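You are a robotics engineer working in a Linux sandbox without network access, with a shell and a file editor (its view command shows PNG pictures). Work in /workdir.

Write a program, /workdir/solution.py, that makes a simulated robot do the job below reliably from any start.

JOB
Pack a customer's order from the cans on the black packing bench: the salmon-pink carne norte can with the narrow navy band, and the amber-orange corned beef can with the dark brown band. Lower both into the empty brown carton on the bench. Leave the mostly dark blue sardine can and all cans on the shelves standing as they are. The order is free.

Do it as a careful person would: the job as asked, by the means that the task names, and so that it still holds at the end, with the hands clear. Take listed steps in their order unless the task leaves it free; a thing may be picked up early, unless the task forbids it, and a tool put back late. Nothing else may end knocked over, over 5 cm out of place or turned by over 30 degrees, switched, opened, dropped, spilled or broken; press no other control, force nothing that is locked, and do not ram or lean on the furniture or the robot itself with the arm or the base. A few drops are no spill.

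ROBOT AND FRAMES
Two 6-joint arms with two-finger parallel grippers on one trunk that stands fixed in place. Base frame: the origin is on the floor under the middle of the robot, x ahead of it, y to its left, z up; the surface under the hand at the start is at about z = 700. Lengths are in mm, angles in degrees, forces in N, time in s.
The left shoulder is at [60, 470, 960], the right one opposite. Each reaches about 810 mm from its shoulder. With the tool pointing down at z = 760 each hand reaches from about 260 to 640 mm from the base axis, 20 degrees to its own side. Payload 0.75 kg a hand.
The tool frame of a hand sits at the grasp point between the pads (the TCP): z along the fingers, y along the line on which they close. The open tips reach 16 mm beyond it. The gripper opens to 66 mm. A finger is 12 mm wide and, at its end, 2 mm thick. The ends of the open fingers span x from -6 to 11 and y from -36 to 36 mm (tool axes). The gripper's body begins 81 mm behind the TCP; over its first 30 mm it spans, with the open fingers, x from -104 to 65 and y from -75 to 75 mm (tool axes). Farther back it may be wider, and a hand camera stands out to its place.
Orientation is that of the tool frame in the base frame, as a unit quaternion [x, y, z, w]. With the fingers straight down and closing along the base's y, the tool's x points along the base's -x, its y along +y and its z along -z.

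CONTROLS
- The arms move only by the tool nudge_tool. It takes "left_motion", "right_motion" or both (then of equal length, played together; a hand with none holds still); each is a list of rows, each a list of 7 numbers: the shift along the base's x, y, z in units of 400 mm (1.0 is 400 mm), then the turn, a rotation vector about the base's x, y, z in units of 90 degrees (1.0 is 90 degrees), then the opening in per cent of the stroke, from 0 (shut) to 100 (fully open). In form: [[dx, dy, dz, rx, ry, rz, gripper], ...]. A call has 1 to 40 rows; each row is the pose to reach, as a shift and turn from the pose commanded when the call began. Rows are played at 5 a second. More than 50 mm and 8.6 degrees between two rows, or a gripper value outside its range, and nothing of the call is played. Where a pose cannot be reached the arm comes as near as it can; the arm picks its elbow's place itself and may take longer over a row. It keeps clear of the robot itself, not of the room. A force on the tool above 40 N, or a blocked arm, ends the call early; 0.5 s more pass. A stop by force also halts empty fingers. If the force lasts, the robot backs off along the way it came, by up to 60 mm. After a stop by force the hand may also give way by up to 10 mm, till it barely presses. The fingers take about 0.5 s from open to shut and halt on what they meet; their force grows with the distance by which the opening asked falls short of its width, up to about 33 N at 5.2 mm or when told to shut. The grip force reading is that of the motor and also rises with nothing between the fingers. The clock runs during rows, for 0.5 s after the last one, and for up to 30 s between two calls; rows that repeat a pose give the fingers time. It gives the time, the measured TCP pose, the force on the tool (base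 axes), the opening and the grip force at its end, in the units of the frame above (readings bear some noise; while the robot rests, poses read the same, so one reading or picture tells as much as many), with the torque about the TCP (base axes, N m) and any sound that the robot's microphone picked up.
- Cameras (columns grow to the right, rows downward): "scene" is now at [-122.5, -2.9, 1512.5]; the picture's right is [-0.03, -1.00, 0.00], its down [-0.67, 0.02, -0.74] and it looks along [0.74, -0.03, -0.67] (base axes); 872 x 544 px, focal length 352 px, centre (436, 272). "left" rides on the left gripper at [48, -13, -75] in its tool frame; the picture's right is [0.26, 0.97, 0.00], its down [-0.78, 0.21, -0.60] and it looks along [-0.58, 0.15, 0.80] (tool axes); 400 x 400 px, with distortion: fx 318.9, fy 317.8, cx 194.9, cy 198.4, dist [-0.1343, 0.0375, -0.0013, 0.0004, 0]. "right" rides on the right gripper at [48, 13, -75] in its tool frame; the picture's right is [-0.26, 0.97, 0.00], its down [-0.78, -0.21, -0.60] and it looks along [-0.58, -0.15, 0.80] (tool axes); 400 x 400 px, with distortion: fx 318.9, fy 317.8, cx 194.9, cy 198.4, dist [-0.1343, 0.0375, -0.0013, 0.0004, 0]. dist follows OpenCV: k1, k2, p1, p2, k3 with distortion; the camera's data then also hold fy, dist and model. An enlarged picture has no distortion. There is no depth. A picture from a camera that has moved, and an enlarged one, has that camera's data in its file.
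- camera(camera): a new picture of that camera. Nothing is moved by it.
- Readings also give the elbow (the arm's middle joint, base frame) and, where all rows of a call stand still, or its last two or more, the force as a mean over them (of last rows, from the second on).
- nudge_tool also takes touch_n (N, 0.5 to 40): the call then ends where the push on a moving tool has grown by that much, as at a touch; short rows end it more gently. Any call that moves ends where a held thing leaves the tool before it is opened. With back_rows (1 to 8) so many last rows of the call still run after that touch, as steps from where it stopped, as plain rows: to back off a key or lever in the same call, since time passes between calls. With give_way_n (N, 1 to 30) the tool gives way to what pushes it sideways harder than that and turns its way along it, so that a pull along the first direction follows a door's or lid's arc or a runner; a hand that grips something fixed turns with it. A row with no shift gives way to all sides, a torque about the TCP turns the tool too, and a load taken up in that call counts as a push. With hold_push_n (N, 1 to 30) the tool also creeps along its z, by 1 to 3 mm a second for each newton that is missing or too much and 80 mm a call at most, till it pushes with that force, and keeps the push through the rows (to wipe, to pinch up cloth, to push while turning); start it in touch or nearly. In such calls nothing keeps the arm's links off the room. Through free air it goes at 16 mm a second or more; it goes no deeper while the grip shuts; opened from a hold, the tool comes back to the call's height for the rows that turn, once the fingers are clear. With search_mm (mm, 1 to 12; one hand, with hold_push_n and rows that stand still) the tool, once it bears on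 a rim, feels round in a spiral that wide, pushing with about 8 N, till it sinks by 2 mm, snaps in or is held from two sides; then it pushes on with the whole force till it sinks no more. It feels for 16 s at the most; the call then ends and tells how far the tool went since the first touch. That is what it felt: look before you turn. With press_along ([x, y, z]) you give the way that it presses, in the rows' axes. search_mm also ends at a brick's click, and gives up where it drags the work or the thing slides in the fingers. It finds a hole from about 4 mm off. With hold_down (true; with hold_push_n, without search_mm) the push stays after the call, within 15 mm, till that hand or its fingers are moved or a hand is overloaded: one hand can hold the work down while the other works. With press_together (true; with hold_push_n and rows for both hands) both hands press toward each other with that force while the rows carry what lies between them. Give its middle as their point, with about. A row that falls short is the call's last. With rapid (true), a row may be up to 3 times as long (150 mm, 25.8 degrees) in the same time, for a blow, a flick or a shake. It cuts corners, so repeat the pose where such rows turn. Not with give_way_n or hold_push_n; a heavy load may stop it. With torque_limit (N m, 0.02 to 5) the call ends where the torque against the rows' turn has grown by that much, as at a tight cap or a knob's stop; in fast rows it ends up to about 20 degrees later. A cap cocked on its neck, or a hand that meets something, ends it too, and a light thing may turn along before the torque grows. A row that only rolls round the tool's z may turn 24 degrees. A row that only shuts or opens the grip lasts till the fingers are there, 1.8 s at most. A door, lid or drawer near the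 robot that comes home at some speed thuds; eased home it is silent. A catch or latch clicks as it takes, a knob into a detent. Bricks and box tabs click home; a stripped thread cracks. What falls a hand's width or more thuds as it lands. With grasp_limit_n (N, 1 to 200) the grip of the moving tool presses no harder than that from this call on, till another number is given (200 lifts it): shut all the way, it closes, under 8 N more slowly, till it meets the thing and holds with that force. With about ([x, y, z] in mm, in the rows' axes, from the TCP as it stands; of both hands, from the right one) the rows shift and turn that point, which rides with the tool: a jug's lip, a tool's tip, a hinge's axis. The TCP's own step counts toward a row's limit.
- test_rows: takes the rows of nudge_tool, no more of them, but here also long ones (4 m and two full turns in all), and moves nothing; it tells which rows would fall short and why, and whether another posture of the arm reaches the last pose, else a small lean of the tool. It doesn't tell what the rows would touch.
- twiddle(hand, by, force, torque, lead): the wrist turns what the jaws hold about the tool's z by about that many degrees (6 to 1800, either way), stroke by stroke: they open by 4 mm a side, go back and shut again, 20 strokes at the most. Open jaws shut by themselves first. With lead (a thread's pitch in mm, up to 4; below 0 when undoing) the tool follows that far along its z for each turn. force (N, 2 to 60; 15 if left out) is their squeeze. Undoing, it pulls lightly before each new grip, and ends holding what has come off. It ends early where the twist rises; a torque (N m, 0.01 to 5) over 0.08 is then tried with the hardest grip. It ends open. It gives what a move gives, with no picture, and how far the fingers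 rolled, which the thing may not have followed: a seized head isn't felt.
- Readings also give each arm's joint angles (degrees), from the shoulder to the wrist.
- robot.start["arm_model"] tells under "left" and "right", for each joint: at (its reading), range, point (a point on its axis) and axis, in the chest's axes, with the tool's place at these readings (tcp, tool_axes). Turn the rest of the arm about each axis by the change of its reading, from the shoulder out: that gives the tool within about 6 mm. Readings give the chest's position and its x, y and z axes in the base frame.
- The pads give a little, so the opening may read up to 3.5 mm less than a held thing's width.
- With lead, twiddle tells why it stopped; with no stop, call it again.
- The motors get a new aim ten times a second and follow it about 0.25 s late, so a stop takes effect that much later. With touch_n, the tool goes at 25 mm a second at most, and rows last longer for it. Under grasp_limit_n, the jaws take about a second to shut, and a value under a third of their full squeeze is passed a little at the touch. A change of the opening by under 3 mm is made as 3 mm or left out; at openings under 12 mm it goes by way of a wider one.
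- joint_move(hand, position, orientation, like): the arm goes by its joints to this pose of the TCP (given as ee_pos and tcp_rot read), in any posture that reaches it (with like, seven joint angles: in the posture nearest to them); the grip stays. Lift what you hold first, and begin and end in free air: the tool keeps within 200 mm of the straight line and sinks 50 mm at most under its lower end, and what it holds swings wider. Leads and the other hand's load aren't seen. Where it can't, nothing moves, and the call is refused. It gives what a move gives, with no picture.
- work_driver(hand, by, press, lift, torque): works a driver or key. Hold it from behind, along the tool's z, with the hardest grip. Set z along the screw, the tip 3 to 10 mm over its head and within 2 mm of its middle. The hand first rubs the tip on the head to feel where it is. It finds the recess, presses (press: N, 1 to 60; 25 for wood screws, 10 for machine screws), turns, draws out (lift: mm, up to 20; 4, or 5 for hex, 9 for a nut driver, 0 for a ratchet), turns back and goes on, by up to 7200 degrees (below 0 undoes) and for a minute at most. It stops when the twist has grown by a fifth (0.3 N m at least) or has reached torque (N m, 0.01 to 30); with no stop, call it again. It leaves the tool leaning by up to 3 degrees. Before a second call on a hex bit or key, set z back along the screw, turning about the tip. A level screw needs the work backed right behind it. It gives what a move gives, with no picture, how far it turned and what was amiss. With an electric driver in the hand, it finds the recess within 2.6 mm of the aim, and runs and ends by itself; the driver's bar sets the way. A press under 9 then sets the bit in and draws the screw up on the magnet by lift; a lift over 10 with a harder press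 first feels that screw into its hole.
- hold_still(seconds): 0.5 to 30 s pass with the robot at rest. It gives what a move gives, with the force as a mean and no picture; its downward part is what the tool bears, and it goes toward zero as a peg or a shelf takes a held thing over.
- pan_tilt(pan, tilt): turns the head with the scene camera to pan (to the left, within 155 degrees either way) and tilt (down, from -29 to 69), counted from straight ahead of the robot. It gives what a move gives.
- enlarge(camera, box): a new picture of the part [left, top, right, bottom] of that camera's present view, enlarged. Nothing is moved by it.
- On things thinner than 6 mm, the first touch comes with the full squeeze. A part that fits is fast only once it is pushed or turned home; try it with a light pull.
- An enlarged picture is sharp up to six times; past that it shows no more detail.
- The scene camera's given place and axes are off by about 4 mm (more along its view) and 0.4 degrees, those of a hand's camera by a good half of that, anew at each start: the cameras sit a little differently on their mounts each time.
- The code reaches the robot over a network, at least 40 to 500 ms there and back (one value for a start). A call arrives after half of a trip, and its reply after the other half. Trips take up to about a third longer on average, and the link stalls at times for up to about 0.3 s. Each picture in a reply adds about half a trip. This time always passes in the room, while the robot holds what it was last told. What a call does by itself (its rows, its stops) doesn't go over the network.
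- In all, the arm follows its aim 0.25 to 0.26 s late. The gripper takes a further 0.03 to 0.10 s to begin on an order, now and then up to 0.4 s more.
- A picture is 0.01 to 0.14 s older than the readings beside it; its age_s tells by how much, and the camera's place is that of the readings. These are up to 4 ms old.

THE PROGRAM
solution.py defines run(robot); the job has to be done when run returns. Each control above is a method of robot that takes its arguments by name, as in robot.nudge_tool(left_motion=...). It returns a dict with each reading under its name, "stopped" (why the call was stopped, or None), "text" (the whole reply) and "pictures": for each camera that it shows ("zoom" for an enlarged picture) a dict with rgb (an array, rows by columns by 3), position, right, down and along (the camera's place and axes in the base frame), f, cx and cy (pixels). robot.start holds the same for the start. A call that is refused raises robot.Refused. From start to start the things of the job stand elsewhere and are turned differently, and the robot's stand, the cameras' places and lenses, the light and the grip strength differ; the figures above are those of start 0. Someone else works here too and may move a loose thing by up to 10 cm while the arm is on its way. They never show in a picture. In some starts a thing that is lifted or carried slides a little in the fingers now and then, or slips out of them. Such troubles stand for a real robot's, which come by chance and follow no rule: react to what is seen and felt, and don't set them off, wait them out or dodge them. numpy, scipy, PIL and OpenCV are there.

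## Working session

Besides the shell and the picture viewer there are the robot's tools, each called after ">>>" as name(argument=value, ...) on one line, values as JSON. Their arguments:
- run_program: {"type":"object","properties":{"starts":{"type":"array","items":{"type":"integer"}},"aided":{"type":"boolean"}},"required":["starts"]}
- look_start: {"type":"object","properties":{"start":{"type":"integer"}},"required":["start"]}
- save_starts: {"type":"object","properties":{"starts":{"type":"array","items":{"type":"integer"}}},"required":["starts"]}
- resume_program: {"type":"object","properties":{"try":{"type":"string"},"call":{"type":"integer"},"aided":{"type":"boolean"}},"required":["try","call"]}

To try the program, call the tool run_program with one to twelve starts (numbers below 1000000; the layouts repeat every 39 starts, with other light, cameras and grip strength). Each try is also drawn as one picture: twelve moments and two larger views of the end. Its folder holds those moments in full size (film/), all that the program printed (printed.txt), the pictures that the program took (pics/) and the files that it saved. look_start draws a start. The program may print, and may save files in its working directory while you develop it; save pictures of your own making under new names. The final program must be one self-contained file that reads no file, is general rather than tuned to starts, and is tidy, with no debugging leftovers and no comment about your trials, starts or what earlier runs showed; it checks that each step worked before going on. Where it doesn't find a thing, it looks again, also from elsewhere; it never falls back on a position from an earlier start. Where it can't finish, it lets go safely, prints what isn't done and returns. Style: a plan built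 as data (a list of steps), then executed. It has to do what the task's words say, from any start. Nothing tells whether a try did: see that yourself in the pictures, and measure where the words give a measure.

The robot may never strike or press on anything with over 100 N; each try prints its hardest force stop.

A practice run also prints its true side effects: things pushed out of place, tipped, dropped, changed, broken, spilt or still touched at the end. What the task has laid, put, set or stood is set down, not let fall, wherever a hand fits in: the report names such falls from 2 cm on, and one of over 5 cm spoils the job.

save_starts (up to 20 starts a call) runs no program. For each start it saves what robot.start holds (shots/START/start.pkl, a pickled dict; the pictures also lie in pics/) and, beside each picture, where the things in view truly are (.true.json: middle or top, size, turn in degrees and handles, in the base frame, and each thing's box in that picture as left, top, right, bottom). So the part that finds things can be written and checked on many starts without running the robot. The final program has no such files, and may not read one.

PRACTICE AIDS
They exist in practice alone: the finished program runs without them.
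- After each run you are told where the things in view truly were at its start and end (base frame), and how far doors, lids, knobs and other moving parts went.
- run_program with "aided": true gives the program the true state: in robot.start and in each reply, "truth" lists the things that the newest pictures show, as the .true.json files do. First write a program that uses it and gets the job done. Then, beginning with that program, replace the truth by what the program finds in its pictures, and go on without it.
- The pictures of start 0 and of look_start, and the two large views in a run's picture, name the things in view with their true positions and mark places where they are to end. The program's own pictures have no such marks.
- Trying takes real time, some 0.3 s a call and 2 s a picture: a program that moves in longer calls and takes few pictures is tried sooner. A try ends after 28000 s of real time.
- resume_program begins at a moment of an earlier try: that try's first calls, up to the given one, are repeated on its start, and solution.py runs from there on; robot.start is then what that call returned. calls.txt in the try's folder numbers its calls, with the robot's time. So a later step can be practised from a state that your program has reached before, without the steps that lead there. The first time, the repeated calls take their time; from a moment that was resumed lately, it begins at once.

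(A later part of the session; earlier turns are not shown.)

```bash
cd /workdir; cat parts/2_vision.py
```

```text
# ---------------------------------------------------------------------- seeing

class View:
    """A picture with its camera."""

    def __init__(self, picture, tint=(0.0, 0.0)):
        self.rgb = np.asarray(picture["rgb"], np.float32)
        self.position = np.asarray(picture["position"], float)
        self.axes = np.array([picture["right"], picture["down"], picture["along"]], float)
        self.focal = np.array([picture["f"], picture.get("fy", picture["f"])], float)
        self.centre = np.array([picture["cx"], picture["cy"]], float)
        self.distortion = np.asarray(picture.get("dist", np.zeros(5)), float)
        self.size = np.array(self.rgb.shape[1::-1])
        log = np.log(cv2.GaussianBlur(self.rgb, (0, 0), 0.8) + 4.0)
        self.brightness = log.max(-1)
        self.raw_chroma = log[..., [0, 2]] - log[..., [1]]
        self.balance(tint)

    def balance(self, tint):
        """Take the light's tint off, and rate each pixel against each colour."""
        self.tint = np.asarray(tint, np.float32)
        chroma = self.raw_chroma - self.tint
        fits = {name: np.exp(-0.5 * ((chroma - np.float32([r, b])) ** 2).sum(-1) / spread ** 2)
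                for name, (r, b, spread) in COLOURS.items()}
        total = sum(fits.values()) + 0.02
        self.colour = {name: fit / total for name, fit in fits.items()}
        light = np.clip((self.brightness - 4.2) / 0.5, 0.0, 1.0)
        self.colour["white"] = self.colour["grey"] * light
        self.colour["black"] = self.colour["grey"] * (1.0 - light)
        self.metal = self.brightness - 1.5 * np.linalg.norm(chroma, axis=-1)

    def remount(self, reading, pose):
        """Move the camera along with its hand, from the pose as read to the pose as it truly is."""
        turn = pose.rotation * reading.rotation.inv()
        self.position = pose.position + turn.apply(self.position - reading.position)
        self.axes = turn.apply(self.axes)

    def project(self, points):
        local = (np.asarray(points) - self.position) @ self.axes.T
        flat = np.clip(local[..., :2] / np.maximum(local[..., 2:], 1.0), -3.0, 3.0)
        if self.distortion.any():
            k1, k2, p1, p2, k3 = self.distortion
            x, y = flat[..., 0], flat[..., 1]
            r2 = x * x + y * y
            gain = 1.0 + r2 * (k1 + r2 * (k2 + r2 * k3))
            flat = np.stack([x * gain + 2 * p1 * x * y + p2 * (r2 + 2 * x * x),
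                             y * gain + 2 * p2 * x * y + p1 * (r2 + 2 * y * y)], -1)
        return flat * self.focal + self.centre - 0.5

    def shows(self, pixels, margin=1):
        return ((pixels >= margin) & (pixels <= self.size - 1 - margin)).all(-1)

    def sample(self, image, pixels):
        """The image's values at the pixels, and zero off the picture."""
        flat = pixels.reshape(-1, 2).astype(np.float32)
        padded = np.pad(flat, ((0, -len(flat) % 1024), (0, 0))).reshape(-1, 1024, 2)
        values = cv2.remap(np.asarray(image, np.float32), padded, None, cv2.INTER_LINEAR)
        return values.ravel()[:len(flat)].reshape(pixels.shape[:-1])

    def cover(self, polygons):
        """A mask of the pixels that the convex hulls of the given point sets cover."""
        mask = np.zeros(self.brightness.shape, np.uint8)
        for points in polygons:
            cv2.fillConvexPoly(mask, cv2.convexHull(np.round(self.project(points)).astype(np.int32)), 1)
        return mask.astype(bool)


def climb(rate, start, steps, rounds=4):
    """Improve a set of parameters on ever finer grids; rate takes one set to a row."""
    best, steps = np.asarray(start, float), np.asarray(steps, float)
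    offsets = grid(*[(-2, -1, 0, 1, 2) if step else (0,) for step in steps])
    for _ in range(rounds):
        trials = best + offsets * steps
        rates = rate(trials)
        best, steps = trials[rates.argmax()], steps / 2
    return best, float(rates.max())


def bench_tint(view):
    """The light's tint, taken from the black bench."""
    pixels = view.project(grid(np.arange(300, 700, 10), np.arange(-400, 600, 10), [BENCH_Z]))
    pixels = np.round(pixels[view.shows(pixels)]).astype(int)
    brightness = view.brightness[pixels[:, 1], pixels[:, 0]]
    dark = pixels[brightness <= np.median(brightness)]
    return np.median(view.raw_chroma[dark[:, 1], dark[:, 0]], axis=0)


def card_tint(view, carton):
    """The light's tint, taken from the carton's bright front flap."""
    flap = view.cover([carton.place(CARTON_FLAPS[2])]) & (view.colour["card"] > 0.3)
    if flap.sum() < 100:
        return view.tint
    return np.median(view.raw_chroma[flap], axis=0) - COLOURS["card"][:2]


def find_carton(view, near=None):
    """Fit the outline of the rim and the flaps to the card-coloured pixels."""
    card = view.colour["card"] * np.clip((view.brightness - 3.6) / 0.5, 0.0, 1.0)
    share = np.linspace(0.04, 0.96, 24)[:, None]
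    back, right, front, left = CARTON_FLAPS
    # Edges with card on one side and the bench or the carton's dark inside on the other.
    edges = [(back[0], back[1]), (right[3], right[2]), (front[0], front[3]), (front[3], front[2]),
             (front[2], front[1]), (left[3], left[2])]
    outline = np.concatenate([a + share * (b - a) for a, b in edges])
    onward = np.concatenate([np.repeat([unit(b - a)], len(share), 0) for a, b in edges])
    rim = front[0] + share * (front[1] - front[0])
    faces = np.concatenate([front[0] + share * (front[1] - front[0]) + (front[3] - front[0]) / 2,
                            back[0] + share * (back[1] - back[0]) - 25.0 * UP])

    def pixels_of(poses, points):
        along = level(poses[:, 2])[:, None]
        placed = points[:, :1] * along + points[:, 1:2] * np.cross(UP, along) + points[:, 2:] * UP
        return view.project(placed + np.c_[poses[:, :2], np.zeros(len(poses))][:, None])

    def rate(poses, image, shade, reach):
        at = pixels_of(poses, outline)
        tangent = unit(pixels_of(poses, outline + onward) - at)
        inward = reach * np.stack([-tangent[..., 1], tangent[..., 0]], -1)
        contrast = (view.sample(image, at + inward) - view.sample(image, at - inward)).mean(-1)
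        at, down = pixels_of(poses, rim), np.array([0.0, reach])
        lip = np.clip(view.sample(shade, at + down) - view.sample(shade, at - down), -0.8, 0.8).mean(-1)
        return contrast + 0.3 * lip + 0.5 * view.sample(image, pixels_of(poses, faces)).mean(-1)

    def rater(blur):
        width = blur * view.focal[0] / 900.0
        image, shade = (cv2.GaussianBlur(np.float32(layer), (0, 0), width) for layer in (card, view.brightness))
        return lambda poses: rate(poses, image, shade, 1.3 * width)

    if near is None:
        poses = grid(np.arange(280, 680, 16), np.arange(-320, 321, 16), np.arange(-36, 37, 6))
    else:
        poses = [*near.middle, near.yaw] + grid(np.arange(-120, 121, 12), np.arange(-120, 121, 12), np.arange(-24, 25, 6))
    coarse = rater(10.0)
    pose, _ = climb(coarse, poses[coarse(poses).argmax()], (6, 6, 2), rounds=2)
    pose, score = climb(rater(3.0), pose, (3, 3, 1))
    return Carton(pose[:2], pose[2], score)


class BenchMap:
    """Where the bench is, and how high other cartons with their goods rise on it."""

    CELL = 4.0
    CORNER = np.array([60.0, -780.0])
    SHAPE = (230, 410)

    def __init__(self, view, carton):
        cells = np.c_[grid(*map(np.arange, self.SHAPE)) * self.CELL + self.CORNER, np.zeros(np.prod(self.SHAPE))]
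        cells = cells.reshape(*self.SHAPE, 3)
        packing = cv2.dilate(np.uint8(view.cover(carton.place(CARTON_PANELS))), np.ones((9, 9), np.uint8))

        def seen(image, height):
            return view.sample(image, view.project(cells + height * UP))

        def grown(mask, distance):
            return cv2.distanceTransform(np.uint8(~mask), cv2.DIST_L2, 5) * self.CELL <= distance

        def opened(mask, width):
            return cv2.morphologyEx(np.uint8(mask), cv2.MORPH_OPEN, np.ones((width, width), np.uint8)) > 0

        def patches(mask, width):
            count, labels = cv2.connectedComponents(np.uint8(opened(mask, width)))
            return sorted((labels == label for label in range(1, count)), key=np.sum, reverse=True)

        def hull(mask):
            filled = np.zeros(self.SHAPE, np.uint8)
            return cv2.fillConvexPoly(filled, cv2.convexHull(cv2.findNonZero(np.uint8(mask))), 1) > 0

        brightness = seen(view.brightness, BENCH_Z)
        grey = (seen(view.colour["grey"], BENCH_Z) > 0.5) & (cells[..., 0] > 300) & (cells[..., 0] < 900)
        lighter = brightness - np.median(brightness[grey])
        dark = grey & (lighter < 0.3)
        hidden = seen(packing, BENCH_Z) > 0.5
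        bench = hull(patches(dark | hidden, 7)[0] & dark)
        self.inner = ~grown(~bench, 40.0)
        self.cluttered = grown(opened(~hidden & ~(grey & (lighter < 0.7)), 3) & bench, 44.0)
        bench = np.maximum.accumulate(bench[::-1], axis=0)[::-1]

        # A flap's hem hangs a little above the bench; goods are heaped up behind the front edge.
        hem = BENCH_Z + 30.0
        card = (seen(view.colour["card"], hem) > 0.6) & (seen(view.brightness, hem) > 4.0)
        self.heights = np.zeros(self.SHAPE, np.float32)
        for patch in patches(card & (seen(packing, hem) < 0.5) & bench, 11):
            if patch.sum() * self.CELL ** 2 > 6000:
                # The front edge runs straight on where the empty carton hides it.
                front = patch.any(axis=1).argmax()
                block = hull(patch)
                block[front + 1] |= patch[:front + 32].any(axis=0)
                block = np.maximum.accumulate(block, axis=0)
                heap = np.interp(self.CELL * block.cumsum(axis=0), (0, 44, 140), (hem, RIM_Z - 15.0, RIM_Z + 75.0))
                self.heights = np.maximum(self.heights, heap * block)
        self.free = grown(bench, 28.0) & grown(self.heights == 0, 28.0)

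    @classmethod
    def index(cls, points):
        cells = np.round((points[..., :2] - cls.CORNER) / cls.CELL).astype(int)
        return np.clip(cells[..., 0], 0, cls.SHAPE[0] - 1), np.clip(cells[..., 1], 0, cls.SHAPE[1] - 1)


def behind_carton(view, carton, points):
    """Which points a wall or a flap of the carton hides from the camera."""
    rays = points - view.position
    hidden = np.zeros(points.shape[:-1], bool)
    for a, b, c, d in carton.place(CARTON_PANELS):
        for corners in ((a, b, c), (a, c, d)):
            weights = rays @ np.linalg.inv(np.array(corners) - view.position)
            hidden |= (weights > 0).all(-1) & (weights.sum(-1) > 1.0)
    return hidden


def can_patches(eye, centres, axes):
    """Points on what the eye sees of cans in the given poses: body, band, end, and just beside them."""
    to_eye = eye - centres
    along = (to_eye * axes).sum(-1, keepdims=True)
    facing = unit(to_eye - along * axes)
    beside = np.cross(axes, facing)
    frames = np.stack([facing, beside, axes], 1)

    def side(heights):
        turn, height = grid(np.radians([-60, -40, -20, 0, 20, 40, 60]), heights).T
        return np.c_[CAN_RADIUS * np.cos(turn), CAN_RADIUS * np.sin(turn), height]

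    turn, radius = grid(np.radians(np.arange(0, 360, 36)), [12.0, 22.0]).T
    disc = np.c_[radius * np.cos(turn), radius * np.sin(turn), np.zeros_like(turn)]
    margin = np.r_[grid([0.0], [-CAN_RADIUS - 7, CAN_RADIUS + 7], np.linspace(-36, 36, 7)), side([-51])]
    body, band, end, rest = (centres[:, None] + points @ frames
                             for points in (side([-37, -27, -17, -7, 3, 11]), side([24, 31, 38]), disc, margin))
    return body, band, end + (np.sign(along) * axes * CAN_HEIGHT / 2)[:, None], rest


def can_rater(view, name, carton, distance):
    """A function that tells how well cans in given poses explain the picture, about 1 at best."""
    main, band, lid = (view.colour[colour] for colour in LABELS[name])
    white, black = view.colour["white"], view.colour["black"]
    evidence = [1.4 * main + 0.55 * white - 0.4 - 0.3 * black,
                1.4 * band + 0.6 * white - 0.4 - 0.3 * main,
                1.5 * np.maximum(lid, white) - 0.9 - 0.7 * np.minimum(lid, black),
                -(main + band)]
    evidence = [cv2.GaussianBlur(image, (0, 0), 2.0 * view.focal[0] / distance) for image in evidence]
    weights = (0.5, 0.35, 0.3, 0.3)

    def rate(centres, axes):
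        total = 0.0
        for points, image, weight in zip(can_patches(view.position, centres, axes), evidence, weights):
            pixels = view.project(points)
            visible = view.shows(pixels) & ~behind_carton(view, carton, points)
            total = total + weight * (view.sample(image, pixels) * visible).mean(-1) / (0.25 + 0.75 * visible.mean(-1))
        return total

    return rate


def resting(poses, standing):
    """Centres and axes of cans that stand, or lie, at poses given as x, y and heading."""
    height = BENCH_Z + (CAN_HEIGHT / 2 if standing else CAN_RADIUS)
    centres = np.c_[poses[:, :2], np.full(len(poses), height)]
    return centres, np.tile(UP, (len(poses), 1)) if standing else level(poses[:, 2])


def spots_round(point, reach, step=6.0):
    span = np.arange(-reach, reach + 0.1, step)
    return point[:2] + grid(span, span)


def find_cans(view, name, carton, spots):
    """The standing or lying cans at the spots that best explain the label's colours, best first."""
    distance = np.linalg.norm(np.r_[spots.mean(0), BENCH_Z + CAN_HEIGHT / 2] - view.position)
    rate = can_rater(view, name, carton, distance)
    label = sum(view.colour[colour] for colour in LABELS[name][:2])
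    label = cv2.GaussianBlur(label, (0, 0), 5.0 * view.focal[0] / distance)
    found = []
    for standing, heights, headings, stride in ((True, (15, 40, 75), [0], 1), (False, (35,), range(0, 360, 20), 3)):
        seen = np.max([view.sample(label, view.project(np.c_[spots, np.full(len(spots), BENCH_Z + height)]))
                       for height in heights], axis=0)
        likely = spots[seen > 0.08][::stride]
        if not len(likely):
            continue
        poses = np.concatenate([np.c_[likely, np.full(len(likely), heading)] for heading in headings])
        rates = rate(*resting(poses, standing))
        for _ in range(3):
            if rates.max() <= 0.0:
                break
            start = poses[rates.argmax()]
            rates[np.linalg.norm(poses[:, :2] - start[:2], axis=1) < 50.0] = -1.0
            pose, score = climb(lambda trials: rate(*resting(trials, standing)), start, (4, 4, 0 if standing else 6))
            found.append(Can(*(part[0] for part in resting(pose[None], standing)), score))
    return sorted(found, key=lambda can: -can.score)


def follow_can(view, name, carton, can, reach=36.0):
    """Find a can by its colours near where it is expected, taking its height as known."""
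    rate = can_rater(view, name, carton, np.linalg.norm(can.centre - view.position))

    def placed(poses):
        return np.c_[poses[:, :2], np.full(len(poses), can.centre[2])], about_up(poses[:, 2:]).apply(can.axis)

    poses = np.pad(spots_round(can.centre, reach), ((0, 0), (0, 1)))
    start = poses[rate(*placed(poses)).argmax()]
    pose, score = climb(lambda trials: rate(*placed(trials)), start, (3, 3, 0 if can.standing else 4))
    return Can(*(part[0] for part in placed(pose[None])), score)


def fit_lid(view, can, reach=14.0, depth=10.0, tilt=6.0):
    """Measure a can from the outline of its bright lid.

    The lid is sought up to reach beside where it is expected, and about depth nearer or farther.
    The score of the result is the share of the outline that was found.
    """
    sight = unit(can.lid - view.position)
    sideways = unit(np.cross(sight, can.axis + [1e-3, 0.0, 0.0]))
    shifts = np.array([sideways, np.cross(sight, sideways), sight])
    toward = np.cross(sideways, can.axis)
    turn = np.radians(np.arange(0, 360, 6.0))
    spokes = np.outer(np.cos(turn), toward) + np.outer(np.sin(turn), sideways)
    # On the camera's side the bright outline is the lower edge of the seam.
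    near_side = spokes @ (view.position - can.lid) > CAN_RADIUS
    drop = np.outer(np.where(near_side, SEAM_HEIGHT, 0.5), can.axis)
    scale = view.focal[0] / np.linalg.norm(can.lid - view.position)
    soft = cv2.GaussianBlur(view.metal, (0, 0), 1.1 * scale)

    def leant(lean):
        return Rotation.from_rotvec(lean[0] * sideways + lean[1] * toward, degrees=True)

    def outline(offsets, lean=(0.0, 0.0)):
        return view.project((can.lid + offsets @ shifts)[..., None, :] + leant(lean).apply(CAN_RADIUS * spokes - drop))

    def normals(pixels):
        tangent = unit(np.roll(pixels, -1, -2) - np.roll(pixels, 1, -2))
        normal = np.stack([tangent[..., 1], -tangent[..., 0]], -1)
        return normal * np.sign((normal * (pixels - pixels.mean(-2, keepdims=True))).sum(-1, keepdims=True))

    def contrast(offsets):
        pixels = outline(offsets)
        outward = 2.0 * scale * normals(pixels)
        step = np.clip(view.sample(soft, pixels - outward) - view.sample(soft, pixels + outward), -0.7, 0.7)
        return (step * view.shows(pixels + outward)).mean(-1)

    def snap(fit):
        """Fit the offset and the lean to the edges next to the outline; tells the share of it that lies on them."""
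        for window in (2.5, 1.5, 1.0):
            pixels = outline(fit[:3], fit[3:])
            outward = normals(pixels)
            rays = pixels[:, None] + np.linspace(-window, window, 25)[:, None] * scale * outward[:, None]
            half = max(0.5 * scale, 1.0) * outward[:, None]
            step = view.sample(view.metal, rays - half) - view.sample(view.metal, rays + half)
            edges = rays[np.arange(len(rays)), step.argmax(-1)]
            good = (step.max(-1) > 0.15) & view.shows(rays, 2).all(-1)

            def misses(values):
                return ((outline(values[:3], values[3:]) - edges) * outward).sum(-1)[good] / scale

            fit = least_squares(lambda values: np.r_[misses(values) / 0.3, values / doubts], fit,
                                loss="cauchy", f_scale=1.5).x
        return fit, (np.abs(misses(fit)) < 0.5).sum() / len(spokes)

    # The lid's inner rings look like its outline seen from farther off, so several distances are tried.
    doubts = np.array([3.0 * reach, 3.0 * reach, depth, tilt, tilt])
    span = np.arange(-reach, reach + 0.1, 2.0)
    fits = []
    for farther in (-depth, 0.0, depth):
        offsets = grid(span, span, [farther])
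        offset, _ = climb(contrast, offsets[contrast(offsets).argmax()], (1, 1, 0), rounds=2)
        fits.append(snap(np.r_[offset, 0.0, 0.0]))
    fit, found = max(fits, key=lambda result: result[1] - 0.04 * (result[0][2] / depth) ** 2)
    axis = leant(fit[3:]).apply(can.axis)
    return Can(can.lid + fit[:3] @ shifts - axis * CAN_HEIGHT / 2, axis, found)
```

```bash
cd /workdir; cat parts/3_planner.py
```

```text
# -------------------------------------------------------------------- planning

AMPLE = 32.0  # more clearance than this is of no further use
OUT_OF_REACH = 60.0  # a pose with this much strain is not tried
DETOUR = 70.0  # what speaks against standing a can on the bench to take a new grip
# How far under the lid a can may be gripped, and what speaks against that.
GRIP_DEPTHS = {34.0: 0.0, 28.0: 2.0, 22.0: 5.0, 15.0: 20.0}


def box_edges(ranges):
    """Points along the edges of a box."""
    spans = [np.linspace(low, high, math.ceil((high - low) / 10) + 1) for low, high in ranges]
    return np.concatenate([grid(*ranges[:i], spans[i], *ranges[i + 1:]) for i in range(3)])


HAND_POINTS = np.unique(np.concatenate([box_edges(box) * [1, mirror, 1]
                                        for box in HAND_BOXES for mirror in (1, -1)]).round(1), axis=0)


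class Room:
    """The distance from any place to the carton, the given cans and the other goods on the bench."""

    def __init__(self, bench, carton, cans):
        along, down = grid(np.linspace(0, 1, 130), np.linspace(0, 1, 25)).T[..., None]
        points = [(a + along * (b - a)) * (1 - down) + (d + along * (c - d)) * down
                  for a, b, c, d in carton.place(CARTON_PANELS)]
        points = np.concatenate(points + [can.points() for can in cans])
        heights = bench.heights.copy()
        np.maximum.at(heights, BenchMap.index(points), points[:, 2])
        cell = BenchMap.CELL
        flat = np.stack([cv2.distanceTransform(np.uint8(heights < z - cell / 2), cv2.DIST_L2, 5)
                         for z in np.arange(BENCH_Z, CARRY_Z + AMPLE, cell)])
        flat = cell * np.minimum(flat, AMPLE / cell)
        self.field = flat.copy()
        for rise in range(1, int(AMPLE / cell)):
            self.field[rise:] = np.minimum(self.field[rise:], np.hypot(flat[:-rise], rise * cell))

    def distance(self, points):
        levels = np.round((points[..., 2] - BENCH_Z) / BenchMap.CELL).astype(int)
        return self.field[(np.clip(levels, 0, len(self.field) - 1), *BenchMap.index(points))]


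def tightness(clearance):
    return 100.0 * (1.0 - clearance / AMPLE) ** 3


def strain(shoulder, positions, frames):
    """How hard tool poses are for an arm: zero in easy postures, steeply more toward its limits."""
    closing, fingers = frames[..., 1], frames[..., 2]
    wrist = positions - WRIST_TO_TCP * fingers - shoulder
    span = np.linalg.norm(wrist, axis=-1)
    outward = level(heading_of(wrist))
    bend = np.arccos(np.clip((UPPER_ARM ** 2 + span ** 2 - FOREARM ** 2) / (2 * UPPER_ARM * span), -1.0, 1.0))
    rise = (np.arcsin(wrist[:, 2] / span) + bend)[:, None]
    forearm = unit(wrist - UPPER_ARM * (np.cos(rise) * outward + np.sin(rise) * UP))
    hinge = unit(np.cross(forearm, fingers))

    def between(a, b):
        return np.degrees(np.arccos(np.clip((a * b).sum(-1), -1.0, 1.0)))

    def beyond(value, easy, limit):
        return OUT_OF_REACH * np.maximum((value - easy) / (limit - easy), 0.0) ** 3

    pitch = between(forearm, fingers)
    return (beyond(span, 530.0, 594.0) + beyond(span, 330.0, 220.0) + beyond(pitch, 100.0, 122.0)
            + beyond(pitch, 45.0, 12.0) + beyond(between(hinge, np.cross(UP, outward)), 10.0, 85.0)
            + beyond(between(hinge, closing), 0.0, 170.0))


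def overhead(shoulder, pose, height):
    """A pose raised to a height, and leant outward as far as the arm needs to get there."""
    position = np.r_[pose.position[:2], height]
    hinge = np.cross(level(heading_of(position - shoulder)), UP)
    rotations = Rotation.from_rotvec(np.outer(np.arange(0.0, 25.0), hinge), degrees=True) * pose.rotation
    spans = np.linalg.norm(position - rotations.apply(WRIST_TO_TCP * UP) - shoulder, axis=1)
    easy = np.clip(np.linalg.norm(pose.backed(-WRIST_TO_TCP * UP).position - shoulder) + 1.0, 572.0, 588.0)
    return Pose(position, rotations[int(np.maximum(spans, easy).argmin())])


def outward_pose(shoulder, position):
    """A pose that leaves the hand free to turn either way."""
    return Pose(position, hand_frame(heading_of(position - shoulder), 10.0))


def plan_look(room, shoulder, point):
    """An easy pose above everything from which the hand camera has a free view of a point."""
    headings, leans = grid(np.arange(0, 360, 10), np.arange(-20, 31, 5)).T
    rotations = hand_frame(headings, leans)
    eyes, sights = rotations.apply(EYE), rotations.apply(SIGHT)
    rays = sights * (PASS_Z + eyes[:, 2:] - point[2]) / sights[:, 2:]
    positions = point + rays - eyes
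    line_of_sight = point + np.linspace(0.15, 1.0, 30)[:, None] * rays[:, None]
    costs = (strain(shoulder, positions, rotations.as_matrix()) + tightness(room.distance(line_of_sight).min(-1))
             + np.linalg.norm(rays, axis=1) / 20.0)
    return Pose(positions[costs.argmin()], rotations[int(costs.argmin())])


@dataclass
class Choice:
    """A pose for the hand, with the clearance that it leaves and what speaks against it."""
    pose: Pose
    clearance: float
    cost: float


def best_pose(room, shoulder, rotations, anchor, targets, extra, load=()):
    """The easiest and roomiest pose that brings a point of the tool frame to one of the targets.

    The extra costs are given with a row for each rotation and a column for each target.
    """
    which, target = grid(np.arange(len(rotations)), np.arange(len(targets))).astype(int).T
    frames = rotations.as_matrix()[which]
    positions = targets[target] - frames @ anchor
    costs = strain(shoulder, positions, frames)
    easy = np.flatnonzero(costs < OUT_OF_REACH)
    if not len(easy):
        return None
    points = positions[easy, None] + np.concatenate([HAND_POINTS, *load]) @ frames[easy].transpose(0, 2, 1)
    distances = room.distance(points)
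    clearances = np.minimum(distances.min(-1), points[:, :len(HAND_POINTS), 2].min(-1) - BENCH_Z + 10.0)
    costs = (costs + np.broadcast_to(extra, (len(rotations), len(targets))).ravel())[easy]
    costs += tightness(clearances) + (distances == 0).sum(-1)
    best = costs.argmin()
    return Choice(Pose(positions[easy[best]], rotations[int(which[easy[best]])]), clearances[best], costs[best])


def cheapest(choices):
    return min(filter(None, choices), key=lambda choice: choice.cost, default=None)


def carton_places(carton):
    """Where a can may stand in the carton: rows of x, y, the ground's height, and what speaks against the place."""
    spots = grid(np.arange(-64, 33, 4), np.arange(-120, 121, 15), [FLOOR_Z])
    # A can in the middle would be in the way of the next one.
    return np.c_[carton.place(spots), np.maximum(60.0 - np.abs(spots[:, 1]), 0.0) / 6.0]


def bench_places(bench, carton, origin):
    """Where a can from the origin may be put on the bench to take a new grip on it, in rows as for the carton."""
    spots = spots_round(origin, 200.0, step=25.0)
    away, cells = np.linalg.norm(spots - origin[:2], axis=1), BenchMap.index(spots)
    usable = bench.inner[cells] & (~bench.cluttered[cells] | (away < 100.0)) & (carton.depth(spots) < -60.0)
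    return np.c_[spots, np.full(len(spots), BENCH_Z), DETOUR + away / 40.0][usable]


def plan_set_down(room, shoulder, places, rotation, held, turn=5.0):
    """The best pose that puts a can, held as given in the tool frame, on one of the places."""
    turns = about_up(np.arange(-120.0, 121.0, turn)[:, None])
    if held.axis[2] > -0.5:
        return plan_lay_down(room, shoulder, places, turns, rotation, held)
    rotations = turns * turn_onto(rotation.apply(held.axis), UP) * rotation
    # The can may come nearer to a wall than the hand: it does not have to pass the rim there.
    return best_pose(room, shoulder, rotations, held.centre, places[:, :3] + CAN_HEIGHT / 2 * UP, places[:, 3],
                     [held.points(CAN_RADIUS - 8.0)])


def plan_lay_down(room, shoulder, places, turns, rotation, held):
    """The best pose that lays a can which is held across, turned so that the next grip can stand it up."""
    rotation = hand_frame(heading_of(np.cross(rotation.apply([0.0, 1.0, 0.0]), UP)), 0.0)
    axis = rotation.apply(held.axis)
    rotation = turn_onto(axis, axis * [1.0, 1.0, 0.0]) * rotation
    targets = places[:, :3] + CAN_RADIUS * UP
    choices = []
    for slanted in hand_frame(heading_of(axis) + np.array([0.0, 180.0]), np.array([-35.0, 35.0])):
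        frames = np.repeat((turns * slanted).as_matrix(), len(targets), axis=0)
        next_strain = strain(shoulder, np.tile(targets, (len(turns), 1)), frames).reshape(len(turns), -1)
        next_hand = held.centre + (rotation.inv() * slanted).apply(HAND_POINTS - PINCH)
        choices.append(best_pose(room, shoulder, turns * rotation, held.centre, targets,
                                 places[:, 3] + DETOUR + next_strain, [held.points(), next_hand[::3]]))
    return cheapest(choices)


def in_fingers(grip, can):
    """A can in the tool frame once the pads have closed on it and squared it up."""
    held = grip.into_tool(can)
    pinched = held.centre + held.axis * ((PINCH - held.centre) @ held.axis)
    axis = unit(held.axis * [1.0, 0.0, 1.0])
    return Can(pinched * [1.0, 0.0, 1.0] + axis * ((held.centre - pinched) @ held.axis), axis)


def grip_options(can):
    """Sets of grips that hold a can alike: their rotations, the point to pinch, and what speaks against each."""
    if can.standing:
        headings, rolls = grid(np.arange(0.0, 360.0, 5.0), (-10.0, 0.0, 10.0)).T
        for lean, (depth, shallow) in itertools.product(range(0, 56, 5), GRIP_DEPTHS.items()):
            rotations = hand_frame(headings, lean) * Rotation.from_euler("x", rolls[:, None], degrees=True)
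            yield rotations, can.lid - depth * can.axis, shallow + (lean / 20.0) ** 2 + 2.0 * np.abs(rolls)
    else:
        rolls = np.arange(-24.0, 25.0, 6.0)
        rolled = Rotation.from_rotvec(np.outer(rolls, can.axis), degrees=True)
        for about, lean, along in itertools.product((0.0, 180.0), range(-50, 51, 5), (-12.0, 0.0, 12.0, 24.0)):
            rotations = rolled * hand_frame(heading_of(can.axis) + about, lean)
            yield rotations, can.centre + along * can.axis - 3.0 * UP, abs(along) / 4.0 + (rolls / 6.0) ** 2


def plan_grip(room, shoulder, places, can, failed):
    """The grip on a can that does best both where it is and where it is to go, unlike those that have failed."""
    grips = []
    for rotations, point, extra in grip_options(can):
        for rotation in failed:
            extra = extra + np.maximum(30.0 - np.degrees((rotations * rotation.inv()).magnitude()), 0.0)
        grips.append(best_pose(room, shoulder, rotations, PINCH, point[None], extra[:, None]))
    best = None
    for grip in sorted(filter(None, grips), key=lambda grip: grip.cost):
        if best and grip.cost + places[:, 3].min() >= best.cost:
            break
        set_down = plan_set_down(room, shoulder, places[::3], grip.pose.rotation, in_fingers(grip.pose, can), turn=15.0)
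        best = cheapest([best, set_down and replace(grip, cost=grip.cost + set_down.cost)])
    return best


def passing_height(room, start, end, held):
    """The lowest height of the TCP at which the hand and its can have a free way from over one pose to over another."""
    shares = np.linspace(0.0, 1.0, 16)[:, None]
    turn = (end.rotation * start.rotation.inv()).as_rotvec()
    frames = (Rotation.from_rotvec(shares * turn) * start.rotation).as_matrix()
    points = np.r_[HAND_POINTS, held.points()] @ frames.transpose(0, 2, 1)
    points += ((start.position + shares * (end.position - start.position)) * [1.0, 1.0, 0.0])[:, None]
    heights = np.arange(BENCH_Z + 50.0 - points[..., 2].min(), CARRY_Z, 15.0)
    return next((height for height in heights if room.distance(points + (height - 20.0) * UP).min() >= 24.0), CARRY_Z)
```

```bash
cd /workdir; cat parts/4_arm.py; cat parts/5_job.py; cat dev/shim.py
```

```text
# ---------------------------------------------------------------------- moving

OPEN, SHUT = 100.0, 0.0


class Setback(Exception):
    """A step has not worked out."""


class Arm:
    """One arm. Its poses are the readings, corrected by what its camera has seen."""

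    ROW_SHIFT, ROW_TURN, MOST_ROWS = 28.0, 6.5, 38

    def __init__(self, robot, side):
        self.robot, self.side = robot, side
        self.readings = robot.start
        self.opening = OPEN
        self.tint = None
        self.forget_calibration()

    def read(self, name):
        return self.readings[f"{self.side}_{name}"]

    @property
    def shoulder(self):
        return SHOULDERS[self.side] + self.shift

    @property
    def reading(self):
        return Pose(np.array(self.read("ee_pos"), float), Rotation.from_quat(self.read("tcp_rot")))

    @property
    def pose(self):
        return Pose(self.reading.position + self.shift, self.twist * self.reading.rotation)

    def reading_at(self, pose):
        return Pose(pose.position - self.shift, self.twist.inv() * pose.rotation)

    def calibrate(self, seen, known, tilt_doubt):
        """Correct the readings so that a can, seen from the present pose, comes to lie where it is known to be."""
        in_tool, twist, shift = self.pose.into_tool(seen), self.twist, self.shift

        def misses(change):
            self.twist, self.shift = Rotation.from_rotvec(change[:3], degrees=True) * twist, shift + change[3:]
            can = self.pose.from_tool(in_tool)
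            return np.r_[(can.lid - known.lid) / 0.3, np.degrees(can.axis - known.axis) / tilt_doubt,
                         change[:3] / 2.5, change[3:] / [6.0, 6.0, 3.0]]

        misses(least_squares(misses, np.zeros(6)).x)

    def forget_calibration(self):
        self.twist, self.shift = Rotation.identity(), np.zeros(3)

    def view(self):
        view = View(self.robot.camera(camera=self.side)["pictures"][self.side])
        view.remount(self.reading, self.pose)
        if self.tint is None:
            self.tint = bench_tint(view)
        view.balance(self.tint)
        return view

    def play(self, rows):
        self.readings = self.robot.nudge_tool(**{f"{self.side}_motion": rows})
        return self.readings["stopped"]

    def travel(self, *goals, pace=1.0):
        """Go through the poses in straight lines; tells why the move was stopped, if it was."""
        start = last = self.reading
        rows = []
        for goal in map(self.reading_at, goals):
            shift, turn = goal.position - last.position, (goal.rotation * last.rotation.inv()).as_rotvec(degrees=True)
            count = math.ceil(max(np.linalg.norm(shift) / self.ROW_SHIFT, np.linalg.norm(turn) / self.ROW_TURN, 0.1) / pace)
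            for share in np.arange(1, count + 1) / count:
                turned = Rotation.from_rotvec(share * turn, degrees=True) * last.rotation * start.rotation.inv()
                rows.append([*(last.position + share * shift - start.position) / 400.0,
                             *turned.as_rotvec(degrees=True) / 90.0, self.opening])
            last = goal
        if len(rows) > self.MOST_ROWS:
            return self.travel(*goals, pace=pace * 1.15)
        return self.play(np.array(rows + rows[-1:]).tolist())

    def off(self, goal):
        """How far the hand is beside a pose, above it and turned from it."""
        pose = self.pose
        return (np.linalg.norm(pose.position[:2] - goal.position[:2]), pose.position[2] - goal.position[2],
                math.degrees((goal.rotation * pose.rotation.inv()).magnitude()))

    def steer(self, goal, rise):
        """One short move onto a pose's vertical. Small turns are left out: they only stir up the joints' friction."""
        pose = self.pose
        rotation = goal.rotation if self.off(goal)[2] > 2.5 else pose.rotation
        return self.travel(Pose(np.r_[goal.position[:2], pose.position[2] + rise], rotation))

    def reach(self, *goals, tolerance=6.0, pace=1.0):
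        """Go through free air to the last pose, and make up for how far the soft joints trail."""
        stopped = self.travel(*goals, pace=pace)
        for _ in range(5):
            beside, above, turn = self.off(goals[-1])
            if stopped or (beside < tolerance and abs(above) < 9.0 and turn < 4.0):
                break
            stopped = self.steer(goals[-1], -above if abs(above) > 6.0 else 0.0)
        beside, above, _ = self.off(goals[-1])
        if stopped or math.hypot(beside, above) > tolerance + 15.0:
            raise Setback(f"the {self.side} arm did not get where it was sent")

    def sink(self, goal, step):
        """Go down in short steps, to a pose or till something bears the hand; tells how far above the pose it ends.

        The force reading is mostly friction, so it counts only where the hand has stopped following.
        """
        limit = 14.0
        for _ in range(30):
            beside, above, _ = self.off(goal)
            if above < 2.0 and beside < 3.0:
                break
            drop = np.clip(above, 0.0, step if beside < 4.0 else 2.0)
            stopped = self.steer(goal, -drop)
            push = self.read("ft_force")[2]
            if drop > 3.0 and above - self.off(goal)[1] > 0.7 * drop:
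                limit = push + 4.0
            elif stopped or push > limit:
                break
        return self.off(goal)[1]

    def set_fingers(self, opening, ease=0.0):
        """Open or shut, after easing the hand up by so much."""
        rows = [[0.0, 0.0, ease / 400.0, 0.0, 0.0, 0.0, width] for width in [self.opening] * 2 + [opening] * 4]
        self.opening = opening
        self.play(rows)

    @property
    def holding(self):
        return self.opening == SHUT and self.read("gripper_width") > CAN_RADIUS

    def rise(self, height):
        """Go straight up out of whatever is round the hand, and on to a height."""
        climb_by = height - self.pose.position[2]
        if climb_by > 15.0:
            clear = self.pose.shifted(min(60.0, climb_by / 2) * UP)
            self.travel(clear, overhead(self.shoulder, clear, height), pace=0.6)

    def swing(self, goal):
        """The poses that lead through free air to a goal, without the wrist winding up against its stop."""
        if self.off(goal)[2] < 100.0:
            return [goal]
        return [outward_pose(self.shoulder, (self.pose.position + goal.position) / 2), goal]

    def park(self):
        """Rise, and swing out of the head camera's view."""
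        outward = np.sign(SHOULDERS[self.side][1])
        rest = Pose(np.array([290.0, 620.0 * outward, 1080.0]), hand_frame(30.0 * outward, 0.0))
        self.rise(PASS_Z + 10.0)
        if np.linalg.norm(self.pose.position - rest.position) > 60.0:
            self.travel(*self.swing(rest))


# --------------------------------------------------------------------- the job

SURE, LIKELY = 0.4, 0.22  # scores at which a label is taken as found, or as worth a closer look
GOOD_OUTLINE, CLEAR_OUTLINE = 0.55, 0.75
LINE_UP_Z = BENCH_Z + CAN_HEIGHT + 37.0
BENCH_VIEW = grid([250, 800], [-520, 560], [BENCH_Z])
# What the carton hides from the head, in the carton's frame.
BLIND_SPOTS = np.array([[140.0, 200.0, 760.0], [150.0, -190.0, 760.0], [150.0, 0.0, 760.0]])
ATTEMPTS = 6


class Job:
    """What is known of the bench, and the steps that pack a can."""

    def __init__(self, robot):
        self.robot = robot
        self.arms = {side: Arm(robot, side) for side in SHOULDERS}
        self.wide = self.tint = self.carton = self.bench = None
        self.cans, self.last_seen = {}, {}
        self.packed = set()
        self.attempts = dict.fromkeys(ORDER, 0)
        self.failed_grips = {name: [] for name in ORDER}
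        self.failed_places = []
        self.arm = self.grip = self.in_hand = self.held = self.set_down = self.place = None

    def room(self, name):
        return Room(self.bench, self.carton, [can for other, can in self.cans.items() if other != name])

    def places(self, room, arm):
        places = resting_places(room, arm.shoulder, self.bench, self.carton)
        for place in self.failed_places:
            places[:, 3] += np.maximum(40.0 - np.linalg.norm(places[:, :2] - place[:2], axis=1), 0.0)
        return places

    def take_arm_for(self, point):
        nearest = min(self.arms.values(), key=lambda arm: np.linalg.norm(arm.shoulder - point))
        if self.arm and self.arm is not nearest:
            self.arm.park()
        nearest.forget_calibration()
        self.arm = nearest
        return nearest

    # Looking.

    def head_view(self, points):
        """An enlarged picture of the head camera that shows the given points."""
        pixels = self.wide.project(points)
        low, high = np.maximum(pixels.min(0), 0), np.minimum(pixels.max(0), self.wide.size)
        reply = self.robot.enlarge(camera="scene", box=[int(value) for value in (*low, *high)])
        return View(reply["pictures"]["zoom"], self.tint)

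    def close_up(self, point):
        return self.head_view(point + grid([-70, 70], [-120, 120], [-70, 70]))

    def on_bench(self, spots):
        return spots[self.bench.free[BenchMap.index(spots)] & (self.carton.depth(spots) < -20.0)]

    def spot(self, view, name):
        """The can as the head camera shows it on the bench, or None."""
        spots = self.on_bench(grid(np.arange(*WORK_AREA[0], 6), np.arange(*WORK_AREA[1], 6)))
        best = None
        for guess in find_cans(view, name, self.carton, spots)[:3]:
            if guess.score < LIKELY / 2 or (best and best.score > SURE):
                break
            for can in find_cans(self.close_up(guess.centre), name, self.carton, spots_round(guess.centre, 24))[:1]:
                if can.score > (best.score if best else LIKELY):
                    best = can
        return best

    def sight_held(self, name):
        """Correct the arm's readings by where the head camera shows the held can."""
        believed = self.arm.pose.from_tool(self.held)
        seen = follow_can(self.close_up(believed.centre), name, self.carton, believed)
        if seen.score > LIKELY / 2:
            self.arm.calibrate(believed, seen, tilt_doubt=30.0)

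    def check_hold(self):
        """Make sure that the can is still in the fingers, and measure how it sits there."""
        arm = self.arm
        if not arm.holding:
            raise Setback("it has slipped out of the fingers")
        view, believed = arm.view(), arm.pose.from_tool(self.held)
        seen = max((fit_lid(view, believed, reach, tilt=6.0) for reach in (2.0, 14.0)), key=lambda can: can.score)
        if seen.score > CLEAR_OUTLINE:
            self.held = arm.pose.into_tool(seen)

    # The steps that fetch a can.

    def survey(self, name):
        """Find the carton, the cans and the other goods with the head camera."""
        for arm in self.arms.values():
            arm.park()
        self.robot.pan_tilt(pan=0, tilt=48)
        self.wide = View(self.robot.camera(camera="scene")["pictures"]["scene"])
        self.tint = bench_tint(self.wide)
        view = self.head_view(BENCH_VIEW)
        rough = find_carton(view)
        self.tint = card_tint(view, rough)
        view.balance(self.tint)
        self.carton = find_carton(view, rough)
        if self.carton.score < 0.7:
            raise Setback("the carton is not in sight")
        self.bench = BenchMap(view, self.carton)
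        for other in LABELS.keys() - self.packed:
            self.cans.pop(other, None)
            can = self.spot(view, other)
            if can:
                self.cans[other] = can
                self.last_seen[other] = can.centre

    def search(self, name):
        """Where the head is not sure of the can, look for it with a hand camera."""
        if name in self.cans and self.cans[name].score > SURE:
            return
        points = list(self.carton.place(BLIND_SPOTS))
        if name in self.last_seen:
            points.sort(key=lambda point: np.linalg.norm(point - self.last_seen[name]))
        if name in self.cans:
            points.insert(0, self.cans.pop(name).lid)
        for point in points:
            arm = self.take_arm_for(point)
            arm.reach(*arm.swing(plan_look(self.room(name), arm.shoulder, point)), tolerance=40.0)
            found = find_cans(arm.view(), name, self.carton, self.on_bench(spots_round(point, 120)))
            if found and found[0].score > LIKELY:
                break
        else:
            raise Setback("it is not in sight")
        # The head knows better where things are, even if it sees no more than a part of the can.
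        arm.park()
        seen = follow_can(self.close_up(found[0].centre), name, self.carton, found[0], reach=30.0)
        self.cans[name] = seen if seen.score > LIKELY / 4 else found[0]

    def choose_grip(self, name):
        can, room = self.cans[name], self.room(name)
        if not can.standing:
            raise Setback("it lies")
        arm = self.take_arm_for(can.centre)
        choice = plan_grip(room, arm.shoulder, self.places(room, arm), can, self.failed_grips[name])
        if choice is None:
            raise Setback("it is out of reach")
        self.grip = choice.pose

    def take_aim(self, name):
        """Look along the grip from above everything, to learn how far off the arm is in this posture."""
        arm, can = self.arm, self.cans[name]
        behind = (PASS_Z - 15.0 - self.grip.position[2]) / self.grip.rotation.apply(UP)[2]
        aim = overhead(arm.shoulder, self.grip.backed([30.0, 0.0, behind]), PASS_Z - 15.0)
        arm.reach(*arm.swing(aim), tolerance=12.0)
        seen = fit_lid(arm.view(), can, reach=40.0)
        if seen.score < GOOD_OUTLINE:
            raise Setback("it is no longer where it was")
        arm.calibrate(seen, can, tilt_doubt=3.0)

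    def line_up(self, name):
        """Bring the open fingers just over the can."""
        arm, can = self.arm, self.cans[name]
        # A little to the camera's side, so that the whole lid is in its picture.
        ready = self.grip.backed([8.0, 0.0, 0.0])
        ready.position[2] = LINE_UP_Z
        arm.reach(overhead(arm.shoulder, ready, PASS_Z - 20.0))
        if arm.sink(ready, step=30.0) > 15.0:
            self.failed_grips[name].append(self.grip.rotation)
            raise Setback("something is in the way of the hand")
        for look in range(5):
            seen = fit_lid(arm.view(), can, reach=20.0)
            error = np.linalg.norm(seen.lid - can.lid)
            if seen.score < GOOD_OUTLINE or error > 25.0:
                raise Setback("it is no longer where it was")
            arm.calibrate(seen, can, tilt_doubt=0.8)
            if look and error < 3.0:
                return
            arm.reach(ready, tolerance=3.0, pace=0.7)
        raise Setback("the fingers do not line up with it")

    def grasp(self, name):
        arm, can = self.arm, self.cans[name]
        arm.sink(self.grip, step=13.0)
        seen = fit_lid(arm.view(), can, reach=8.0, tilt=2.0)
        if seen.score < GOOD_OUTLINE / 2:
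            raise Setback("it is no longer where it was")
        if can.lid[2] - arm.pose.backed(PINCH).position[2] < min(GRIP_DEPTHS) - 3.0:
            self.failed_grips[name].append(self.grip.rotation)
            raise Setback("something is in the way of the fingers")
        arm.set_fingers(SHUT)
        if abs(arm.read("gripper_width") - 2 * CAN_RADIUS) > 7.0:
            raise Setback("the fingers have not closed on it")
        self.in_hand, self.held = name, in_fingers(arm.pose, can)
        self.check_hold()

    # The steps that deliver it.

    def lift(self, name):
        arm = self.arm
        arm.rise(CARRY_Z)
        self.check_hold()
        arm.reach(overhead(arm.shoulder, arm.pose, CARRY_Z), tolerance=15.0, pace=0.6)

    def carry(self, name):
        """Take the can to where it is to stand; if the carton has been moved meanwhile, follow it."""
        arm = self.arm
        for _ in range(3):
            room = self.room(name)
            choice = plan_set_down(room, arm.shoulder, self.places(room, arm), self.grip.rotation, self.held)
            if choice is None:
                raise Setback("there is no place for it within reach")
            self.set_down, self.place = choice.pose, choice.pose.from_tool(self.held).base
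            hover = self.set_down.shifted(-25.0 * level(self.carton.yaw))
            arm.reach(overhead(arm.shoulder, hover, CARRY_Z), tolerance=10.0, pace=0.7)
            self.check_hold()
            carton = find_carton(self.head_view(BENCH_VIEW), self.carton)
            if carton.score < 0.7 or np.abs(carton.place(CARTON_WALLS) - self.carton.place(CARTON_WALLS)).max() < 8.0:
                self.sight_held(name)
                return
            self.carton = carton
        raise Setback("the carton does not stay in its place")

    def lower(self, name):
        """Lower the can until the ground bears it."""
        arm = self.arm
        entry = self.set_down.shifted(100.0 * UP)
        arm.reach(entry.shifted(35.0 * UP - 25.0 * level(self.carton.yaw)), entry, tolerance=5.0, pace=0.5)
        self.check_hold()
        self.sight_held(name)
        self.set_down.position[2] += self.place[2] - self.set_down.from_tool(self.held).base[2]
        short = arm.sink(self.set_down.shifted(14.0 * UP), step=18.0) + 14.0
        if short < 20.0:
            short = arm.sink(self.set_down.shifted(-25.0 * UP), step=5.0) - 25.0
        self.check_hold()
        if short > 15.0 and arm.pose.from_tool(self.held).base[2] > self.place[2] + 15.0:
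            self.failed_places.append(self.place)
            raise Setback("something is in its way down")

    def release(self, name):
        arm = self.arm
        expected = Can(np.r_[arm.pose.from_tool(self.held).centre[:2], self.place[2] + CAN_HEIGHT / 2], UP)
        arm.set_fingers(OPEN, ease=6.0)
        self.in_hand = None
        arm.reach(arm.pose.shifted(45.0 * UP), tolerance=15.0, pace=0.4)
        seen = fit_lid(arm.view(), expected)
        if seen.score < GOOD_OUTLINE:
            raise Setback("it does not stand where it was put")
        self.cans[name] = seen
        arm.park()

    def inspect(self, name):
        """With the hand out of the way, see whether the can stands in the carton."""
        can = self.cans[name]
        seen = fit_lid(self.close_up(can.centre), can)
        if self.carton.depth(can.centre) > 0.0:
            self.packed.add(name)

    # When a step has failed.

    def recover(self):
        if self.arm and not (self.in_hand and self.arm.holding):
            self.in_hand = None
            self.arm.set_fingers(OPEN)
            self.arm.park()


FETCH = (Job.survey, Job.search, Job.choose_grip, Job.take_aim, Job.line_up, Job.grasp)
DELIVER = (Job.lift, Job.carry, Job.lower, Job.release, Job.inspect)


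def plan_for(job, name):
    """The steps that are still needed for a can."""
    return [(step, name) for step in (DELIVER if job.in_hand == name else FETCH + DELIVER)]


def run(robot):
    job = Job(robot)
    for name in ORDER:
        for _ in range(ATTEMPTS):
            try:
                for step, can in plan_for(job, name):
                    step(job, can)
            except Setback as setback:
                print(f"The {name}: {setback}.")
                job.recover()
            if name in job.packed:
                break


# ---- development tracer (not part of the final program)
import pickle as _pk, time as _time, traceback as _tb
np.set_printoptions(suppress=True, linewidth=220, precision=1)
import builtins as _bi
_TR = open("trace.txt", "w")
def print(*a, **k):
    _bi.print(*a, file=_TR, flush=True)
    if not str(a[0]).startswith((" ", "end")) and not _ST.get("quiet"): _bi.print(*a)
_LOG = []; _ST = {"step": "", "clock": 0.0}
def _d(p):
    M = p.rotation.as_matrix()
    return "%s az%.0f l%.0f r%.0f" % (p.position.round(), heading_of(np.cross(M[:, 1], UP)), np.degrees(np.arctan2(-M[2, 0], -M[2, 2])), np.degrees(np.arcsin(M[2, 1])))
class _Rec:
    def __init__(s, r): s._r = r; s.start = r.start; s.Refused = r.Refused
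    def __getattr__(s, n):
        f = getattr(s._r, n)
        def g(**k):
            r = f(**k); _ST["clock"] = r.get("clock", _ST["clock"])
            if r.get("truth"): _ST["truth"] = r["truth"]
            _LOG.append((_ST["step"], n, k, r)); return r
        return g
def _wrap(cls, name, after):
    f = getattr(cls, name)
    def g(*a, **k):
        r = f(*a, **k); after(r, *a, **k); return r
    g.__name__ = name; setattr(cls, name, g)
def _gwrap(name, after):
    f = globals()[name]
    def g(*a, **k):
        r = f(*a, **k); after(r, *a, **k); return r
    globals()[name] = g
def _trav(r, a, *goals, **k):
    if goals: print("   t%.1f go %s err %s F %s w %.1f/%.0f %s %s" % (_ST["clock"], _d(goals[-1]), a.pose.position - goals[-1].position, np.array(a.read("ft_force")), a.read("gripper_width"), a.read("gripper_force"), k.get("touch_n", ""), (r or "")[:70]))
_wrap(Arm, "travel", _trav)
_wrap(Arm, "set_fingers", lambda r, a, o, **k: print("   fingers", o, "w %.1f/%.0f" % (a.read("gripper_width"), a.read("gripper_force")), _d(a.pose), np.array(a.read("ft_force")), r or ""))
_wrap(Arm, "calibrate", lambda r, a, *x, **k: print("   calib twist", a.twist.as_rotvec(degrees=True), "shift", a.shift, "tcp", a.pose.position - a.reading.position))
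def _fl(r, v, c, *a, **k):
    print("   lid score %.2f d %s tilt %s" % (r.score, r.lid - c.lid, np.degrees(r.axis[:2] - c.axis[:2]))); _LOG.append((_ST["step"], "fit", None, (v.position, v.axes, c.centre, c.axis, r.centre, r.axis, r.score)))
_gwrap("fit_lid", _fl)
_gwrap("follow_can", lambda r, v, n, c, can, **k: print("   head score %.2f d %s" % (r.score, r.centre - can.centre)))
_gwrap("plan_grip", lambda r, *a, **k: print("   grip", r and "%s clr %.0f cost %.0f" % (_d(r.pose), r.clearance, r.cost)))
_gwrap("plan_set_down", lambda r, room, sh, pl, rot, held, turn=5: turn == 5 and print("   setdown", r and "%s clr %.0f cost %.0f rel %s" % (_d(r.pose), r.clearance, r.cost, r.pose.from_tool(held).centre[:2] - _ST["job"].carton.middle)))
def _steps(L):
    out = []
    for f in L:
        def g(job, name, f=f):
            _ST["step"] = f.__name__ + " " + name; _ST["job"] = job; _bi.print("%s t%.0f" % (_ST["step"], _ST["clock"]), file=_TR)
            try: f(job, name)
            except Setback as e: _ST.setdefault('notes', []).append('%s: %s' % (_ST['step'][:14], e)); raise
            if f.__name__ in ("survey", "release", "search"): print("   carton", job.carton.middle, "%.1f %.2f" % (job.carton.yaw, job.carton.score), {n[:5]: "%s%s %.2f" % (c.centre, "" if c.standing else " lying", c.score) for n, c in job.cans.items()})
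        out.append(g)
    return tuple(out)
FETCH = _steps(FETCH); DELIVER = _steps(DELIVER)
_run = run
def run(robot):
    try: _run(_Rec(robot))
    finally:
        print("end t%.0f" % _ST["clock"]); _pk.dump(_LOG, open("log.pkl", "wb"))
```

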